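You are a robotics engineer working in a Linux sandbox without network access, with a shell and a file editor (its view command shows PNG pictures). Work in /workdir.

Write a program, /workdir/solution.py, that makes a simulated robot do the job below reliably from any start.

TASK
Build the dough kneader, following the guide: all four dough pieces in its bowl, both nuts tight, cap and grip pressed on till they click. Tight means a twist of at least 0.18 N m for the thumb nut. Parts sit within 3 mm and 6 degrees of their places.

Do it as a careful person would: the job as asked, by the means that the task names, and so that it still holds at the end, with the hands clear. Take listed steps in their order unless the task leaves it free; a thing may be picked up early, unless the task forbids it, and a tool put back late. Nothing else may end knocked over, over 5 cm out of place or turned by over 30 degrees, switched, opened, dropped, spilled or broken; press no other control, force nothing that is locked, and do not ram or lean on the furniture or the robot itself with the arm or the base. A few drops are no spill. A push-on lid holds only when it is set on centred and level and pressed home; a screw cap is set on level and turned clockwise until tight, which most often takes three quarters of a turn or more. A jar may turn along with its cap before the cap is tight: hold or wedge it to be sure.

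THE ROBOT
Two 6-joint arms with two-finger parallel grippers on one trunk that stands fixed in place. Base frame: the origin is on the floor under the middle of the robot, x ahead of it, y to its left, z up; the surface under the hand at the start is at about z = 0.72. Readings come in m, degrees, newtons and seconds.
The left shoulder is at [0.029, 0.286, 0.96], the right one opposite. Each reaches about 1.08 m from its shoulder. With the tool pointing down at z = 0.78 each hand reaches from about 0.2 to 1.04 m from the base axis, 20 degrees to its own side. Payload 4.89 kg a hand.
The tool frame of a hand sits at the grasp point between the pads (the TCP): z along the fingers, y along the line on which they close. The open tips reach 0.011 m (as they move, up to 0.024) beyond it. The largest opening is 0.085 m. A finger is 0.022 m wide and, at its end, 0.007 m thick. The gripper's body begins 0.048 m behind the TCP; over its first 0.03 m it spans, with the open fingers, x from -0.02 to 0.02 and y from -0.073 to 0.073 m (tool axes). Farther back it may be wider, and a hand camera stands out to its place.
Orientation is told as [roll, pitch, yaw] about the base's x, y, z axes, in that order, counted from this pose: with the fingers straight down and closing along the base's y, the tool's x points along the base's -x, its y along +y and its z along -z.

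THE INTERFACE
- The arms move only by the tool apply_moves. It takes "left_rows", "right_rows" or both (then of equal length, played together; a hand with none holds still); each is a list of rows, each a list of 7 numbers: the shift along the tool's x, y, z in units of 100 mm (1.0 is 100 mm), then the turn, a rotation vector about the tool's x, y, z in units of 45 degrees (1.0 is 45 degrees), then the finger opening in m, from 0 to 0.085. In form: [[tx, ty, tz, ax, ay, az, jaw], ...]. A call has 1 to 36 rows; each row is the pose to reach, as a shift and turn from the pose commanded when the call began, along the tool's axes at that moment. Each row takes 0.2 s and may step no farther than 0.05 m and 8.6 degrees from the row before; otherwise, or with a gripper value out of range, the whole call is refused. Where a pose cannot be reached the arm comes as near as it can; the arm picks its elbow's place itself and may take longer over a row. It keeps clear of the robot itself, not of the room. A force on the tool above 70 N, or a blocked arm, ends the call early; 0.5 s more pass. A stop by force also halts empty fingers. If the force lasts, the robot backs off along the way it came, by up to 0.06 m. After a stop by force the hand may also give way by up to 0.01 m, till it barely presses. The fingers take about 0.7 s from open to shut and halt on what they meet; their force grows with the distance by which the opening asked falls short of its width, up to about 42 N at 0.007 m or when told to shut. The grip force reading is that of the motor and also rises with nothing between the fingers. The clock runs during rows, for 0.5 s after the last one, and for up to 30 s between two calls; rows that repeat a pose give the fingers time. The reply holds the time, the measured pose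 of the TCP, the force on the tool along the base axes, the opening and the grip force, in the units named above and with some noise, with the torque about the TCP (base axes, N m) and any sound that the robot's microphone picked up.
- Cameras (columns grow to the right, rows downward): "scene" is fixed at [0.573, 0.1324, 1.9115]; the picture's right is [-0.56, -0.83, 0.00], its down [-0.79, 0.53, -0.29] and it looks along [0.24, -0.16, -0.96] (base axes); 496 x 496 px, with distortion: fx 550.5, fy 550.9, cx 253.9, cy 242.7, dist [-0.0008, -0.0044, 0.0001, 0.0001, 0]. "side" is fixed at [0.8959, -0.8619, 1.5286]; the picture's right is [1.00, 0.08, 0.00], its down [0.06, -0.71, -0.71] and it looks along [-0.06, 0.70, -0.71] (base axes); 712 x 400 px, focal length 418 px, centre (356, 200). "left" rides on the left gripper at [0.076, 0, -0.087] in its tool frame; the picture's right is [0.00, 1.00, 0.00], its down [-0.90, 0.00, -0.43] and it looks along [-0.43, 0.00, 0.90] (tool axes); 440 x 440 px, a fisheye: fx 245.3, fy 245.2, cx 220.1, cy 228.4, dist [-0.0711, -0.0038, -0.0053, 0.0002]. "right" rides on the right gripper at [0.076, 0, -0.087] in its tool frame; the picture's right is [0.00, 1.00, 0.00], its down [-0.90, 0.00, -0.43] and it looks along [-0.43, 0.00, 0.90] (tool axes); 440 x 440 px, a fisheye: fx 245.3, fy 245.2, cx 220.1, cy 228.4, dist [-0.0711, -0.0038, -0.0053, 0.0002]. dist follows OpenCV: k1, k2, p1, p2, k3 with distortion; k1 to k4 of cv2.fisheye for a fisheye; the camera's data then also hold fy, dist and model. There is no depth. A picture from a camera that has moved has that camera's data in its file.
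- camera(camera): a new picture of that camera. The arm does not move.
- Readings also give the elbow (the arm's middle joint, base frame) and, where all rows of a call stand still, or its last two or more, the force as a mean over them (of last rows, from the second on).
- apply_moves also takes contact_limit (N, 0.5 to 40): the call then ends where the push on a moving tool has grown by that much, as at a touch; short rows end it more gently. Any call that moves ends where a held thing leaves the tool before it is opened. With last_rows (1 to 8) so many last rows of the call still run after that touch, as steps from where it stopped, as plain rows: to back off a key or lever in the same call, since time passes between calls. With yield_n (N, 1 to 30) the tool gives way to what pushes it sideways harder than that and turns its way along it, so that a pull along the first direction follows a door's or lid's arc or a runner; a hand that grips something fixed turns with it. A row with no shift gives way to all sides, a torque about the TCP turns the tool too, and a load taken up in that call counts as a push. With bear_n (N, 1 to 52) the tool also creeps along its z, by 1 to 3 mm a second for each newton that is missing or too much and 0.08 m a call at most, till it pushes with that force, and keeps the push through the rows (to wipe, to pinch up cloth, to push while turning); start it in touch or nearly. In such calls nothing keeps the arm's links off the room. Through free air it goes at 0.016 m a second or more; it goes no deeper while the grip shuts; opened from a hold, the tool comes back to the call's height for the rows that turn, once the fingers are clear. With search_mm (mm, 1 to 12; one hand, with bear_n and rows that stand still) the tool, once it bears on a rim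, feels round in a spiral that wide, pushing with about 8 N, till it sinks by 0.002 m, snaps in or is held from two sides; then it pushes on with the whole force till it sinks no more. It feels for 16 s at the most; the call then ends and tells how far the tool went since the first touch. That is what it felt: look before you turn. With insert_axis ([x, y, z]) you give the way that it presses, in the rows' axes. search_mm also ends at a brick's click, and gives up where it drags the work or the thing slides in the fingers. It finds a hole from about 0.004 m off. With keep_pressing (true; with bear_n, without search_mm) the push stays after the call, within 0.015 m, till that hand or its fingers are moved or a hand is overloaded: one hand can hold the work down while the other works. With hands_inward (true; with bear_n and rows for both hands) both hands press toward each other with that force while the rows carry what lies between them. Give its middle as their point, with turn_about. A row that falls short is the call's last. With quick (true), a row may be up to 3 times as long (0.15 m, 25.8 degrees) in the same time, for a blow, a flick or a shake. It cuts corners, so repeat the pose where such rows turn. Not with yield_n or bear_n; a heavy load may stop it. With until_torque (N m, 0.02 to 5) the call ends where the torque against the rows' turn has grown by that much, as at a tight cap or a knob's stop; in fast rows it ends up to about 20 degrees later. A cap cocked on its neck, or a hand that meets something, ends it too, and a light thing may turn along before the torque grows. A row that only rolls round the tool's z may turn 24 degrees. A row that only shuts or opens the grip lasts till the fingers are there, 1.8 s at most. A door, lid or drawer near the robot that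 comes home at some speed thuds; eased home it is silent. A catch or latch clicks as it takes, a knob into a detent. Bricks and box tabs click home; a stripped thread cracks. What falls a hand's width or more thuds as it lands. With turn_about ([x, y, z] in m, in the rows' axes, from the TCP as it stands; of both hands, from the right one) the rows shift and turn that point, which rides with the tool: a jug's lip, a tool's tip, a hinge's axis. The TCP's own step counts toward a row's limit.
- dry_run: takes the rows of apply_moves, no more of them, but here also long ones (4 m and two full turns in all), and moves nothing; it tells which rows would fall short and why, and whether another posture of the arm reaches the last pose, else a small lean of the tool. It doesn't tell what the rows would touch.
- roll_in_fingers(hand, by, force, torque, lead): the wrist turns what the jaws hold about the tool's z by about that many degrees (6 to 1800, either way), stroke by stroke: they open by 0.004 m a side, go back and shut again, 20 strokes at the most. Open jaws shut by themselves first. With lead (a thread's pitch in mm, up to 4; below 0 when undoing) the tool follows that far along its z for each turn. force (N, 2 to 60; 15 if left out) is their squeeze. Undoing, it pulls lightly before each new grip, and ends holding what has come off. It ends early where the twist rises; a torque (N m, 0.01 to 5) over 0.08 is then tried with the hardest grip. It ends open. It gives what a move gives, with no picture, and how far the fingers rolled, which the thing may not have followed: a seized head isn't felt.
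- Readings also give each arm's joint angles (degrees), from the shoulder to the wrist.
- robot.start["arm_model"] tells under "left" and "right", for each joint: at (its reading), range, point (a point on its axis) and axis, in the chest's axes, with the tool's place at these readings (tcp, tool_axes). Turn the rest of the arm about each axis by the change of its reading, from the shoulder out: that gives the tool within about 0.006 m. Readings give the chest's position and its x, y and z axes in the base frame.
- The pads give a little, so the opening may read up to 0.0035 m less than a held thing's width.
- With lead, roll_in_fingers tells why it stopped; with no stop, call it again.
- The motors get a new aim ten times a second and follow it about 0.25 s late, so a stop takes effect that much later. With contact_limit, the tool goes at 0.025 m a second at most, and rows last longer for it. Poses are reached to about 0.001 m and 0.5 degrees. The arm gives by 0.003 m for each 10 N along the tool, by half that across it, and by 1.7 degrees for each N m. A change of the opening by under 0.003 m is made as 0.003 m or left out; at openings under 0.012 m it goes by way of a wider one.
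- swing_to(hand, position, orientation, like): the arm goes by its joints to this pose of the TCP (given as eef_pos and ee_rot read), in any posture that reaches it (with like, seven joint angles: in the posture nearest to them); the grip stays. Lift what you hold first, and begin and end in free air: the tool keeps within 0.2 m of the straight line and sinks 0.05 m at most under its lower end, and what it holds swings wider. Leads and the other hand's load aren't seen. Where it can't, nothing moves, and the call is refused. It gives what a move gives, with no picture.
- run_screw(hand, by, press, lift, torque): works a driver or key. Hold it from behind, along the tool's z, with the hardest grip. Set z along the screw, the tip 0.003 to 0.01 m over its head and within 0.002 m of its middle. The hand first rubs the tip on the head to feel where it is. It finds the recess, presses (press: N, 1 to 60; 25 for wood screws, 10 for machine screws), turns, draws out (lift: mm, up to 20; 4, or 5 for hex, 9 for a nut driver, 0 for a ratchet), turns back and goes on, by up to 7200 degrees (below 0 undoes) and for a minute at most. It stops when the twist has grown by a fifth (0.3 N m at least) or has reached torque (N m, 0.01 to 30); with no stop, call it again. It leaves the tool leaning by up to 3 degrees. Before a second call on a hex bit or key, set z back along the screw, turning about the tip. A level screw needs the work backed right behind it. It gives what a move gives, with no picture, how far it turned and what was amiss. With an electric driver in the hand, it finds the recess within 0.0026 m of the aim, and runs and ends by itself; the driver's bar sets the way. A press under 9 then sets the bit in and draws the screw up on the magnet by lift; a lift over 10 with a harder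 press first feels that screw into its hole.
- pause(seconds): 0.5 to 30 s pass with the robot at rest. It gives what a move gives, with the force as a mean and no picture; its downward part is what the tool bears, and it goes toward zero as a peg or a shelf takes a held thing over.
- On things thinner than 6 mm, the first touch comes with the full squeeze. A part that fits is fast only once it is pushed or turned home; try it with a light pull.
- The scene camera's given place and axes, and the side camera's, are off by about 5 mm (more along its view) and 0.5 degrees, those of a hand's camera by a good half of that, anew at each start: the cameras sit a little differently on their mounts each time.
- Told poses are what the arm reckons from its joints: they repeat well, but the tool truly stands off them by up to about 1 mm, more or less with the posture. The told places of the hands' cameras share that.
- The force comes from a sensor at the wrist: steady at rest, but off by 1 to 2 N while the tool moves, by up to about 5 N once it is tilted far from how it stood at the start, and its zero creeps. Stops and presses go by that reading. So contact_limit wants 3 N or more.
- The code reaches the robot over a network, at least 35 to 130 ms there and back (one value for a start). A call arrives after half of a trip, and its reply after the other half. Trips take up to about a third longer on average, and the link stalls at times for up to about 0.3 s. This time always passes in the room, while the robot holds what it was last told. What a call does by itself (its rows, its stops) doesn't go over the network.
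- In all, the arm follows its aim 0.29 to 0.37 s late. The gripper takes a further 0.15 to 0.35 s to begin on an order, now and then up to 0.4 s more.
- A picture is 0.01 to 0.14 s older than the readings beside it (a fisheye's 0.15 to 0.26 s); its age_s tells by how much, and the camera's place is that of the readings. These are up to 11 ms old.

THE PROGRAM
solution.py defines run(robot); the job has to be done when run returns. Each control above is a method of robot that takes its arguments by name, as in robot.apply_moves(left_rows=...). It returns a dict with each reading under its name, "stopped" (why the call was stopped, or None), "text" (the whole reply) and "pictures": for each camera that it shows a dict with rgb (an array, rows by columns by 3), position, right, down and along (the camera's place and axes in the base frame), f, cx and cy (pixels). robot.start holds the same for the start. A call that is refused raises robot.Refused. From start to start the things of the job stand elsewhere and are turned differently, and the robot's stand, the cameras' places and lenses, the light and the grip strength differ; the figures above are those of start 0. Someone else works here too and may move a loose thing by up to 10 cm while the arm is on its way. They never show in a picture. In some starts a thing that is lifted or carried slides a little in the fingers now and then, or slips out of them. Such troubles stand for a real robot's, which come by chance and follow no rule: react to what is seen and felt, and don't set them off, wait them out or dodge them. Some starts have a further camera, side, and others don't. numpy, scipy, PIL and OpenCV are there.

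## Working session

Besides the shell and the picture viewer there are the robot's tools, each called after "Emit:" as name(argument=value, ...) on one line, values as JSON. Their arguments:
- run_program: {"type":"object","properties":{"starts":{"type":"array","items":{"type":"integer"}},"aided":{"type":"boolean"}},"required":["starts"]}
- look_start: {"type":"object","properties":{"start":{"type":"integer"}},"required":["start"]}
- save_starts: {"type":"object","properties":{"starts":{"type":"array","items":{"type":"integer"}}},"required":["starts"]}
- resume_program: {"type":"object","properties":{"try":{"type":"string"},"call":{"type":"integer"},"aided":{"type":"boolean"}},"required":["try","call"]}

Start 0 reads:
time_s: 0.0
left_eef_pos: [0.6172, 0.1526, 1.0599]
left_ee_rot: [0.0, 0.0, 0.0]
left_ft_force: [0.0, 0.0, 0.0]
left_torque: [0.0, 0.0, 0.0]
left_gripper_width: 0.0851
left_finger_force: 0.2
left_joint angles: [13.1, 16.0, 0.0, 83.8, 99.8, 90.0, 13.1]
left_elbow: [0.1719, 0.3869, 1.3691]
right_eef_pos: [0.6711, -0.4097, 1.0457]
right_ee_rot: [0.0, 0.0, -0.1]
right_ft_force: [0.0, 0.0, 0.0]
right_torque: [0.0, 0.0, 0.0]
right_gripper_width: 0.0851
right_finger_force: 0.1
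right_joint angles: [-11.7, 15.4, 0.0, 86.7, 102.1, 90.0, -11.6]
right_elbow: [0.1721, -0.436, 1.3699]
chest position: [0.0003, -0.0, 0.9601]
chest axes: [[1.0, 0.0, 0.0], [0.0, 1.0, 0.0], [0.0, 0.0, 1.0]]
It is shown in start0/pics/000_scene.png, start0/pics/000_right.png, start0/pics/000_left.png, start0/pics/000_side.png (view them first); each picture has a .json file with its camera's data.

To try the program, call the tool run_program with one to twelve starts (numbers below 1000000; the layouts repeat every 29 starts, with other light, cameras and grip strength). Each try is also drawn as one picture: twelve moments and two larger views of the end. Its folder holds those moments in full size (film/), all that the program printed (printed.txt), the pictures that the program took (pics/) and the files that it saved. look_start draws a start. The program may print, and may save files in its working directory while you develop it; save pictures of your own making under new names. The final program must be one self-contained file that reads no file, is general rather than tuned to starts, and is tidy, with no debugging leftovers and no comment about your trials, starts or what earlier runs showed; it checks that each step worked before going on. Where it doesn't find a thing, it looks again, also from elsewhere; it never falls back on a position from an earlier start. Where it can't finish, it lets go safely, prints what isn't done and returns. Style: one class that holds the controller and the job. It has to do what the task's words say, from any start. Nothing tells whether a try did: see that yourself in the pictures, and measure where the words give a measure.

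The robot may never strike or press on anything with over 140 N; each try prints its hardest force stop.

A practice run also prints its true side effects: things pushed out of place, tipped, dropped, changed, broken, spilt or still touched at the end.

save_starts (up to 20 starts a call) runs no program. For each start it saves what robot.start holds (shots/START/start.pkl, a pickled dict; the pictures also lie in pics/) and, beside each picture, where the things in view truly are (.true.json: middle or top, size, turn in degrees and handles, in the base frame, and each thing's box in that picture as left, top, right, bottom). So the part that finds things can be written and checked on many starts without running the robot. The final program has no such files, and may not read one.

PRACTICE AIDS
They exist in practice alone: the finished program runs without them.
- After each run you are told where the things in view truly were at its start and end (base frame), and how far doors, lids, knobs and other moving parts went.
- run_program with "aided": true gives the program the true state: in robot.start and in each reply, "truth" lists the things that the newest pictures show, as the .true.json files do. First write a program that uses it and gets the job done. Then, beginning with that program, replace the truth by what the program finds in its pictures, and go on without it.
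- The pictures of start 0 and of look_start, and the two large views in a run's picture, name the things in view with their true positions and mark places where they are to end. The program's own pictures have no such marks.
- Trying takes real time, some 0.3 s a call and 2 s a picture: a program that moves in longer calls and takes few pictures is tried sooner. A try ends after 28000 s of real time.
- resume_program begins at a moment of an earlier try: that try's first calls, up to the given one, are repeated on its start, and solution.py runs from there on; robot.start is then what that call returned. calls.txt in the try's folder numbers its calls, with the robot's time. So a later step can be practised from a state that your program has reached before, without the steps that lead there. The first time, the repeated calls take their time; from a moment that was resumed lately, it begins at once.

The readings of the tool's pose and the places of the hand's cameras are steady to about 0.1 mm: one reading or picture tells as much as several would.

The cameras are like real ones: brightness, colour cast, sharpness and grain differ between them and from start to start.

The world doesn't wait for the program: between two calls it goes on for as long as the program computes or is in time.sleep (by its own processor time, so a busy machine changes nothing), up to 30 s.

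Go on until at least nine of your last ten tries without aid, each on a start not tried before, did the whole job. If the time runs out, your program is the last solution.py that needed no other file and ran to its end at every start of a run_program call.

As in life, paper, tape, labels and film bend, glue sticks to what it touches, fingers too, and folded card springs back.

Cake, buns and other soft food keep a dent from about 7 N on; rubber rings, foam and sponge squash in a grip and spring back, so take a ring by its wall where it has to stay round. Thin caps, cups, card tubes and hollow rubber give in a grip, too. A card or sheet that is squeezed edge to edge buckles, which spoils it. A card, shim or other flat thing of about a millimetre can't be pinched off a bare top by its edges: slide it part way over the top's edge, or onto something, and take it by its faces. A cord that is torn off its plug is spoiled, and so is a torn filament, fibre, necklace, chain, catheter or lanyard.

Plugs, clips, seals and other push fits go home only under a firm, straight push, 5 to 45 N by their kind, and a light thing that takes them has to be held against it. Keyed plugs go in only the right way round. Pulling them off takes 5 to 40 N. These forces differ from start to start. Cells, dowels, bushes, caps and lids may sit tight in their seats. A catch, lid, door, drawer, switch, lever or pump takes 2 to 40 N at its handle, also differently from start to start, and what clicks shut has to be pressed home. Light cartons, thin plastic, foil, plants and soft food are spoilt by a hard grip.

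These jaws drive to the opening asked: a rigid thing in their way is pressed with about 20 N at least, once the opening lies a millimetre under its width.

```bash
cd /workdir; ls -laR . | head -50; nproc; free -g; python3 -c "import cv2, scipy, numpy; print(cv2.__version__, scipy.__version__, numpy.__version__)"; python3 --version; pip list 2>/dev/null
```

```text
.:
total 16
drwxr-xr-x  4 agent agent 4096 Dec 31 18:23 .
drwxr-xr-x 22 root  root  4096 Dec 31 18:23 ..
drwxr-xr-x  2 agent agent 4096 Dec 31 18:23 pics
drwxr-xr-x  3 agent agent 4096 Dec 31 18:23 start0

./pics:
total 8
drwxr-xr-x 2 agent agent 4096 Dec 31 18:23 .
drwxr-xr-x 4 agent agent 4096 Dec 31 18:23 ..

./start0:
total 12
drwxr-xr-x 3 agent agent 4096 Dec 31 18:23 .
drwxr-xr-x 4 agent agent 4096 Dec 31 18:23 ..
drwxr-xr-x 2 agent agent 4096 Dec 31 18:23 pics

./start0/pics:
total 1420
drwxr-xr-x 2 agent agent   4096 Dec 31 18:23 .
drwxr-xr-x 3 agent agent   4096 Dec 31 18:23 ..
-rw-r--r-- 1 agent agent    267 Jan  1  1970 000_left.json
-rw-r--r-- 1 agent agent 296233 Jan  1  1970 000_left.png
-rw-r--r-- 1 agent agent    273 Jan  1  1970 000_right.json
-rw-r--r-- 1 agent agent 292918 Jan  1  1970 000_right.png
-rw-r--r-- 1 agent agent    277 Jan  1  1970 000_scene.json
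-rw-r--r-- 1 agent agent 391170 Jan  1  1970 000_scene.png
-rw-r--r-- 1 agent agent    197 Jan  1  1970 000_side.json
-rw-r--r-- 1 agent agent 441679 Jan  1  1970 000_side.png
2
               total        used        free      shared  buff/cache   available
Mem:               3           0           3           0           0           3
Swap:              0           0           0
4.12.0 1.16.1 2.3.5
Python 3.13.15
```

View /workdir/start0/pics/000_scene.png

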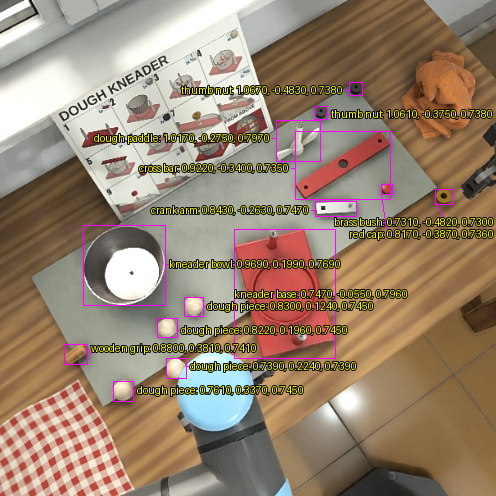

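View /workdir/start0/pics/000_right.png

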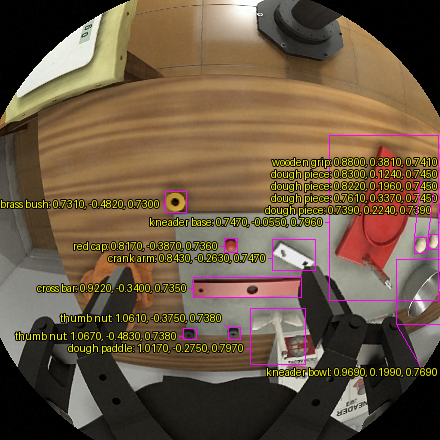

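View /workdir/start0/pics/000_left.png

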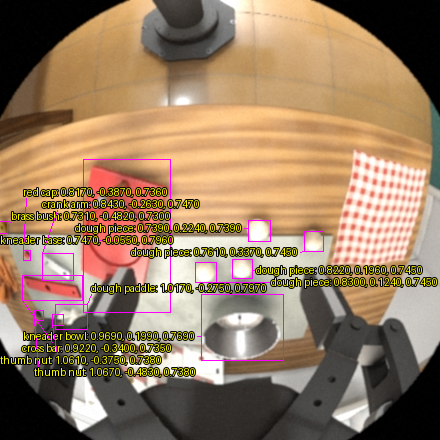

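View /workdir/start0/pics/000_side.png

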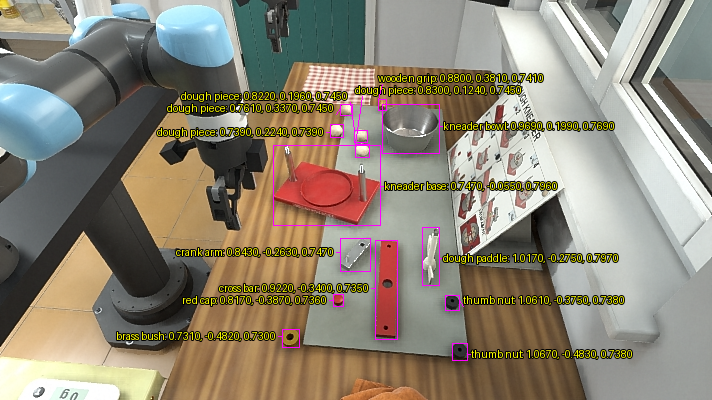

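Emit:
save_starts(starts=[0,1,2,3,4,5,6,7,8,9,10,11,12,13,14,15,16,17,18,19])

```text
shots/0: start.pkl, pics/000_scene.true.json, pics/000_right.true.json, pics/000_left.true.json, pics/000_side.true.json
shots/1: start.pkl, pics/000_scene.true.json, pics/000_right.true.json, pics/000_left.true.json, pics/000_side.true.json
shots/2: start.pkl, pics/000_scene.true.json, pics/000_right.true.json, pics/000_left.true.json, pics/000_side.true.json
shots/3: start.pkl, pics/000_scene.true.json, pics/000_right.true.json, pics/000_left.true.json, pics/000_side.true.json
shots/4: start.pkl, pics/000_scene.true.json, pics/000_right.true.json, pics/000_left.true.json, pics/000_side.true.json
shots/5: start.pkl, pics/000_scene.true.json, pics/000_right.true.json, pics/000_left.true.json, pics/000_side.true.json
shots/6: start.pkl, pics/000_scene.true.json, pics/000_right.true.json, pics/000_left.true.json, pics/000_side.true.json
shots/7: start.pkl, pics/000_scene.true.json, pics/000_right.true.json, pics/000_left.true.json, pics/000_side.true.json
shots/8: start.pkl, pics/000_scene.true.json, pics/000_right.true.json, pics/000_left.true.json, pics/000_side.true.json
shots/9: start.pkl, pics/000_scene.true.json, pics/000_right.true.json, pics/000_left.true.json, pics/000_side.true.json
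shots/10: start.pkl, pics/000_scene.true.json, pics/000_right.true.json, pics/000_left.true.json, pics/000_side.true.json
shots/11: start.pkl, pics/000_scene.true.json, pics/000_right.true.json, pics/000_left.true.json, pics/000_side.true.json
shots/12: start.pkl, pics/000_scene.true.json, pics/000_right.true.json, pics/000_left.true.json, pics/000_side.true.json
shots/13: start.pkl, pics/000_scene.true.json, pics/000_right.true.json, pics/000_left.true.json, pics/000_side.true.json
shots/14: start.pkl, pics/000_scene.true.json, pics/000_right.true.json, pics/000_left.true.json, pics/000_side.true.json
shots/15: start.pkl, pics/000_scene.true.json, pics/000_right.true.json, pics/000_left.true.json, pics/000_side.true.json
shots/16: start.pkl, pics/000_scene.true.json, pics/000_right.true.json, pics/000_left.true.json, pics/000_side.true.json
shots/17: start.pkl, pics/000_scene.true.json, pics/000_right.true.json, pics/000_left.true.json, pics/000_side.true.json
shots/18: start.pkl, pics/000_scene.true.json, pics/000_right.true.json, pics/000_left.true.json, pics/000_side.true.json
shots/19: start.pkl, pics/000_scene.true.json, pics/000_right.true.json, pics/000_left.true.json, pics/000_side.true.json
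```

```bash
cd /workdir; cat start0/pics/*.json; echo; ls -R shots | head -40; which gcc g++ cc; python3 -c "import torch" ; python3 -c "import sklearn"; python3 -c "import numba"; python3 -c "import matplotlib"; python3 -c "import mujoco"
```

```text
{"position": [0.541, 0.1527, 1.147], "right": [-0.0, 1.0, -0.0001], "down": [0.9023, 0.0, 0.4311], "along": [0.4311, -0.0001, -0.9023], "f": 245.3, "cx": 220.1, "cy": 228.4, "fy": 245.2, "dist": [-0.0711, -0.0038, -0.0053, 0.0002], "model": "fisheye", "age_s": 0.177}{"position": [0.5939, -0.4089, 1.1328], "right": [0.0005, 1.0, -0.0], "down": [0.9021, -0.0005, 0.4316], "along": [0.4316, -0.0003, -0.9021], "f": 245.3, "cx": 220.1, "cy": 228.4, "fy": 245.2, "dist": [-0.0711, -0.0038, -0.0053, 0.0002], "model": "fisheye", "age_s": 0.178}{"position": [0.573, 0.1324, 1.9115], "right": [-0.5557, -0.8314, 0.0], "down": [-0.7949, 0.5314, -0.2927], "along": [0.2434, -0.1627, -0.9562], "f": 550.5, "cx": 253.9, "cy": 242.7, "fy": 550.9, "dist": [-0.0008, -0.0044, 0.0001, 0.0001, 0], "model": "radial", "age_s": 0.054}{"position": [0.8959, -0.8619, 1.5286], "right": [0.9968, 0.0805, 0.0], "down": [0.057, -0.7063, -0.7056], "along": [-0.0568, 0.7033, -0.7086], "f": 417.6, "cx": 356.0, "cy": 200.0, "age_s": 0.047}
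shots:
0
1
10
11
12
13
14
15
16
17
18
19
2
3
4
5
6
7
8
9

shots/0:
pics
start.pkl

shots/0/pics:
000_left.json
000_left.png
000_left.true.json
000_right.json
000_right.png
000_right.true.json
000_scene.json
000_scene.png
000_scene.true.json
000_side.json
000_side.png
000_side.true.json
which: no gcc in (/usr/local/sbin:/usr/local/bin:/usr/sbin:/usr/bin:/sbin:/bin)
which: no g++ in (/usr/local/sbin:/usr/local/bin:/usr/sbin:/usr/bin:/sbin:/bin)
which: no cc in (/usr/local/sbin:/usr/local/bin:/usr/sbin:/usr/bin:/sbin:/bin)
Traceback (most recent call last):
  File "<string>", line 1, in <module>
    import torch
ModuleNotFoundError: No module named 'torch'
Traceback (most recent call last):
  File "<string>", line 1, in <module>
    import sklearn
ModuleNotFoundError: No module named 'sklearn'
Traceback (most recent call last):
  File "<string>", line 1, in <module>
    import numba
ModuleNotFoundError: No module named 'numba'
Traceback (most recent call last):
  File "<string>", line 1, in <module>
    import matplotlib
ModuleNotFoundError: No module named 'matplotlib'
```

Emit:
save_starts(starts=[20,21,22,23,24,25,26,27,28])

```text
shots/20: start.pkl, pics/000_scene.true.json, pics/000_right.true.json, pics/000_left.true.json, pics/000_side.true.json
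shots/21: start.pkl, pics/000_scene.true.json, pics/000_right.true.json, pics/000_left.true.json, pics/000_side.true.json
shots/22: start.pkl, pics/000_scene.true.json, pics/000_right.true.json, pics/000_left.true.json, pics/000_side.true.json
shots/23: start.pkl, pics/000_scene.true.json, pics/000_right.true.json, pics/000_left.true.json, pics/000_side.true.json
shots/24: start.pkl, pics/000_scene.true.json, pics/000_right.true.json, pics/000_left.true.json, pics/000_side.true.json
shots/25: start.pkl, pics/000_scene.true.json, pics/000_right.true.json, pics/000_left.true.json, pics/000_side.true.json
shots/26: start.pkl, pics/000_scene.true.json, pics/000_right.true.json, pics/000_left.true.json, pics/000_side.true.json
shots/27: start.pkl, pics/000_scene.true.json, pics/000_right.true.json, pics/000_left.true.json, pics/000_side.true.json
shots/28: start.pkl, pics/000_scene.true.json, pics/000_right.true.json, pics/000_left.true.json, pics/000_side.true.json
```

```bash
cd /workdir; cat shots/0/pics/000_scene.true.json; echo; python3 -c "
import pickle
s=pickle.load(open('shots/0/start.pkl','rb'))
for k,v in s.items():
    if k=='pictures':
        for c,p in v.items(): print(c,{a:(b if a!='rgb' else b.shape) for a,b in p.items()})
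    else: print(k,v)
"
```

```text
{"time_s": 0.0, "things": [{"name": "kneader base", "centre": [0.747, -0.055, 0.796], "size": [0.25, 0.16, 0.138], "yaw": -19.0, "tilt": 3, "foot_top_z": [0.719, 0.872], "box": [234, 229, 335, 358]}, {"name": "kneader bowl", "centre": [0.969, 0.199, 0.769], "size": [0.168, 0.168, 0.08], "yaw": -100.0, "tilt": 0, "foot_top_z": [0.729, 0.809], "box": [83, 225, 165, 305]}, {"name": "dough paddle", "centre": [1.017, -0.275, 0.797], "size": [0.12, 0.032, 0.136], "yaw": -90.0, "tilt": 0, "foot_top_z": [0.729, 0.865], "box": [276, 120, 320, 161]}, {"name": "dough piece", "centre": [0.739, 0.224, 0.739], "size": [0.04, 0.04, 0.032], "yaw": 81.0, "tilt": 19, "foot_top_z": [0.717, 0.762], "box": [166, 358, 186, 378]}, {"name": "dough piece", "centre": [0.761, 0.337, 0.745], "size": [0.04, 0.04, 0.032], "yaw": 176.0, "tilt": 0, "foot_top_z": [0.729, 0.761], "box": [113, 381, 133, 401]}, {"name": "dough piece", "centre": [0.822, 0.196, 0.745], "size": [0.04, 0.04, 0.032], "yaw": 50.0, "tilt": 0, "foot_top_z": [0.729, 0.761], "box": [157, 318, 177, 337]}, {"name": "dough piece", "centre": [0.83, 0.124, 0.745], "size": [0.04, 0.04, 0.032], "yaw": 120.0, "tilt": 0, "foot_top_z": [0.729, 0.761], "box": [184, 297, 203, 316]}, {"name": "cross bar", "centre": [0.922, -0.34, 0.735], "size": [0.244, 0.04, 0.012], "yaw": -90.0, "tilt": 0, "foot_top_z": [0.729, 0.741], "box": [295, 131, 390, 199]}, {"name": "brass bush", "centre": [0.731, -0.482, 0.73], "size": [0.034, 0.032, 0.021], "yaw": -12.0, "tilt": 0, "foot_top_z": [0.72, 0.741], "box": [435, 189, 452, 204]}, {"name": "crank arm", "centre": [0.843, -0.263, 0.747], "size": [0.089, 0.026, 0.036], "yaw": -120.0, "tilt": 0, "foot_top_z": [0.729, 0.765], "box": [315, 201, 356, 216]}, {"name": "thumb nut",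 "centre": [1.061, -0.375, 0.738], "size": [0.029, 0.029, 0.018], "yaw": 101.0, "tilt": 0, "foot_top_z": [0.729, 0.747], "box": [315, 106, 327, 119]}, {"name": "thumb nut", "centre": [1.067, -0.483, 0.738], "size": [0.029, 0.029, 0.018], "yaw": 68.0, "tilt": 0, "foot_top_z": [0.729, 0.747], "box": [349, 82, 362, 95]}, {"name": "red cap", "centre": [0.817, -0.387, 0.736], "size": [0.022, 0.022, 0.015], "yaw": -35.0, "tilt": 0, "foot_top_z": [0.729, 0.744], "box": [381, 184, 392, 194]}, {"name": "wooden grip", "centre": [0.88, 0.381, 0.741], "size": [0.027, 0.027, 0.043], "yaw": 93.0, "tilt": 86, "foot_top_z": [0.727, 0.756], "box": [64, 344, 87, 364]}]}
stopped None
text time_s: 0.0
left_eef_pos: [0.6172, 0.1526, 1.0599]
left_ee_rot: [0.0, 0.0, 0.0]
left_ft_force: [0.0, 0.0, 0.0]
left_torque: [0.0, 0.0, 0.0]
left_gripper_width: 0.0851
left_finger_force: 0.2
left_joint angles: [13.1, 16.0, 0.0, 83.8, 99.8, 90.0, 13.1]
left_elbow: [0.1719, 0.3869, 1.3691]
right_eef_pos: [0.6711, -0.4097, 1.0457]
right_ee_rot: [0.0, 0.0, -0.1]
right_ft_force: [0.0, 0.0, 0.0]
right_torque: [0.0, 0.0, 0.0]
right_gripper_width: 0.0851
right_finger_force: 0.1
right_joint angles: [-11.7, 15.4, 0.0, 86.7, 102.1, 90.0, -11.6]
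right_elbow: [0.1721, -0.436, 1.3699]
chest position: [0.0003, -0.0, 0.9601]
chest axes: [[1.0, 0.0, 0.0], [0.0, 1.0, 0.0], [0.0, 0.0, 1.0]]
time_s 0.0
left_eef_pos [0.6172, 0.1526, 1.0599]
left_ee_rot [0.0, 0.0, 0.0]
left_ft_force [0.0, 0.0, 0.0]
left_torque [0.0, 0.0, 0.0]
left_gripper_width 0.0851
left_finger_force 0.2
left_joint angles [13.1, 16.0, 0.0, 83.8, 99.8, 90.0, 13.1]
left_elbow [0.1719, 0.3869, 1.3691]
right_eef_pos [0.6711, -0.4097, 1.0457]
right_ee_rot [0.0, 0.0, -0.1]
right_ft_force [0.0, 0.0, 0.0]
right_torque [0.0, 0.0, 0.0]
right_gripper_width 0.0851
right_finger_force 0.1
right_joint angles [-11.7, 15.4, 0.0, 86.7, 102.1, 90.0, -11.6]
right_elbow [0.1721, -0.436, 1.3699]
chest position [0.0003, -0.0, 0.9601]
chest axes [[1.0, 0.0, 0.0], [0.0, 1.0, 0.0], [0.0, 0.0, 1.0]]
scene {'position': array([0.573 , 0.1324, 1.9115]), 'right': array([-0.5557, -0.8314,  0.    ]), 'down': array([-0.7949,  0.5314, -0.2927]), 'along': array([ 0.2434, -0.1627, -0.9562]), 'f': 550.5, 'cx': 253.9, 'cy': 242.7, 'fy': 550.9, 'dist': array([-0.0008, -0.0044,  0.0001,  0.0001,  0.    ]), 'model': 'radial', 'age_s': 0.054, 'rgb': (496, 496, 3)}
right {'position': array([ 0.5939, -0.4089,  1.1328]), 'right': array([ 5.e-04,  1.e+00, -0.e+00]), 'down': array([ 9.021e-01, -5.000e-04,  4.316e-01]), 'along': array([ 4.316e-01, -3.000e-04, -9.021e-01]), 'f': 245.3, 'cx': 220.1, 'cy': 228.4, 'fy': 245.2, 'dist': array([-0.0711, -0.0038, -0.0053,  0.0002]), 'model': 'fisheye', 'age_s': 0.178, 'rgb': (440, 440, 3)}
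left {'position': array([0.541 , 0.1527, 1.147 ]), 'right': array([-0.e+00,  1.e+00, -1.e-04]), 'down': array([0.9023, 0.    , 0.4311]), 'along': array([ 4.311e-01, -1.000e-04, -9.023e-01]), 'f': 245.3, 'cx': 220.1, 'cy': 228.4, 'fy': 245.2, 'dist': array([-0.0711, -0.0038, -0.0053,  0.0002]), 'model': 'fisheye', 'age_s': 0.177, 'rgb': (440, 440, 3)}
side {'position': array([ 0.8959, -0.8619,  1.5286]), 'right': array([0.9968, 0.0805, 0.    ]), 'down': array([ 0.057 , -0.7063, -0.7056]), 'along': array([-0.0568,  0.7033, -0.7086]), 'f': 417.6, 'cx': 356.0, 'cy': 200.0, 'age_s': 0.047, 'rgb': (400, 712, 3)}
arm_model {'left': {'at': [13.1, 15.97, 0.0, 83.84, 99.83, 89.98, 13.1], 'range': [[-170.0, 170.0], [-95.0, 112.0], [0.0, 0.0], [2.0, 164.0], [-66.0, 273.0], [-170.0, 170.0], [-175.0, 175.0]], 'point': [[0.06, 0.42, 0.0], [0.0287, 0.2856, 0.0], [0.0287, 0.2856, 0.0], [0.1723, 0.3867, 0.4086], [0.5485, 0.2992, 0.3418], [0.5197, 0.1755, 0.3418], [0.6172, 0.1528, 0.2418]], 'axis': [[0.0, 0.0, -1.0], [0.2266, 0.974, 0.0], [0.0, 0.0, 0.0], [0.2266, 0.974, 0.0], [-0.2266, -0.974, 0.0], [0.974, -0.2266, 0.0004], [-0.0003, 0.0005, 1.0]], 'slides': [False, False, False, False, False, False, False], 'tcp': [0.6172, 0.1527, 0.0998], 'tool_axes': [[-1.0, -0.0001, -0.0003], [-0.0001, 1.0, -0.0005], [0.0003, -0.0005, -1.0]]}, 'right': {'at': [-11.7, 15.4, 0.0, 86.69, 102.11, 89.99, -11.65], 'range': [[-170.0, 170.0], [-95.0, 112.0], [0.0, 0.0], [2.0, 164.0], [-66.0, 273.0], [-170.0, 170.0], [-175.0, 175.0]], 'point': [[0.06, -0.42, 0.0], [0.088, -0.2849, 0.0], [0.088, -0.2849, 0.0], [0.1719, -0.436, 0.4097], [0.5473, -0.5138, 0.3277], [0.573, -0.3894, 0.3277], [0.671, -0.4097, 0.2277]], 'axis': [[0.0, 0.0, 1.0], [0.2028, 0.9792, 0.0], [0.0, 0.0, 0.0], [0.2028, 0.9792, 0.0], [-0.2028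, -0.9792, 0.0], [-0.9792, 0.2028, -0.0005], [0.0005, 0.0, -1.0]], 'slides': [False, False, False, False, False, False, False], 'tcp': [0.6711, -0.4097, 0.0857], 'tool_axes': [[-1.0, 0.0009, -0.0005], [0.0009, 1.0, 0.0], [0.0005, 0.0, -1.0]]}}
```

```bash
cd /workdir; mkdir -p tools v; cat > tools/mont.py <<'E'
import sys,cv2,numpy as np
def montage(ims,cols,out,scale=1):
    h=max(i.shape[0] for i in ims); w=max(i.shape[1] for i in ims)
    rows=(len(ims)+cols-1)//cols
    M=np.zeros((rows*h,cols*w,3),np.uint8)
    for k,i in enumerate(ims):
        M[(k//cols)*h:(k//cols)*h+i.shape[0],(k%cols)*w:(k%cols)*w+i.shape[1]]=i
    if scale!=1: M=cv2.resize(M,None,fx=scale,fy=scale,interpolation=cv2.INTER_CUBIC if scale>1 else cv2.INTER_AREA)
    cv2.imwrite(out,M)
if __name__=='__main__':
    out=sys.argv[1]; cols=int(sys.argv[2]); sc=float(sys.argv[3])
    ims=[]
    for f in sys.argv[4:]:
        i=cv2.imread(f); cv2.putText(i,'/'.join(f.split('/')[-3:]).replace('/pics','')[-30:],(3,12),0,0.4,(0,255,0),1); ims.append(i)
    montage(ims,cols,out,sc)
E
python3 tools/mont.py v/a.png 4 1 $(for i in 0 1 2 3 4 5 6 7 8 9 10 11; do echo shots/$i/pics/000_scene.png; done)
python3 -c "
import cv2
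i=cv2.imread('shots/0/pics/000_scene.png')[0:230,40:290]
cv2.imwrite('v/b.png',cv2.resize(i,None,fx=5,fy=5,interpolation=cv2.INTER_CUBIC))"
```

```text
(no output)
```

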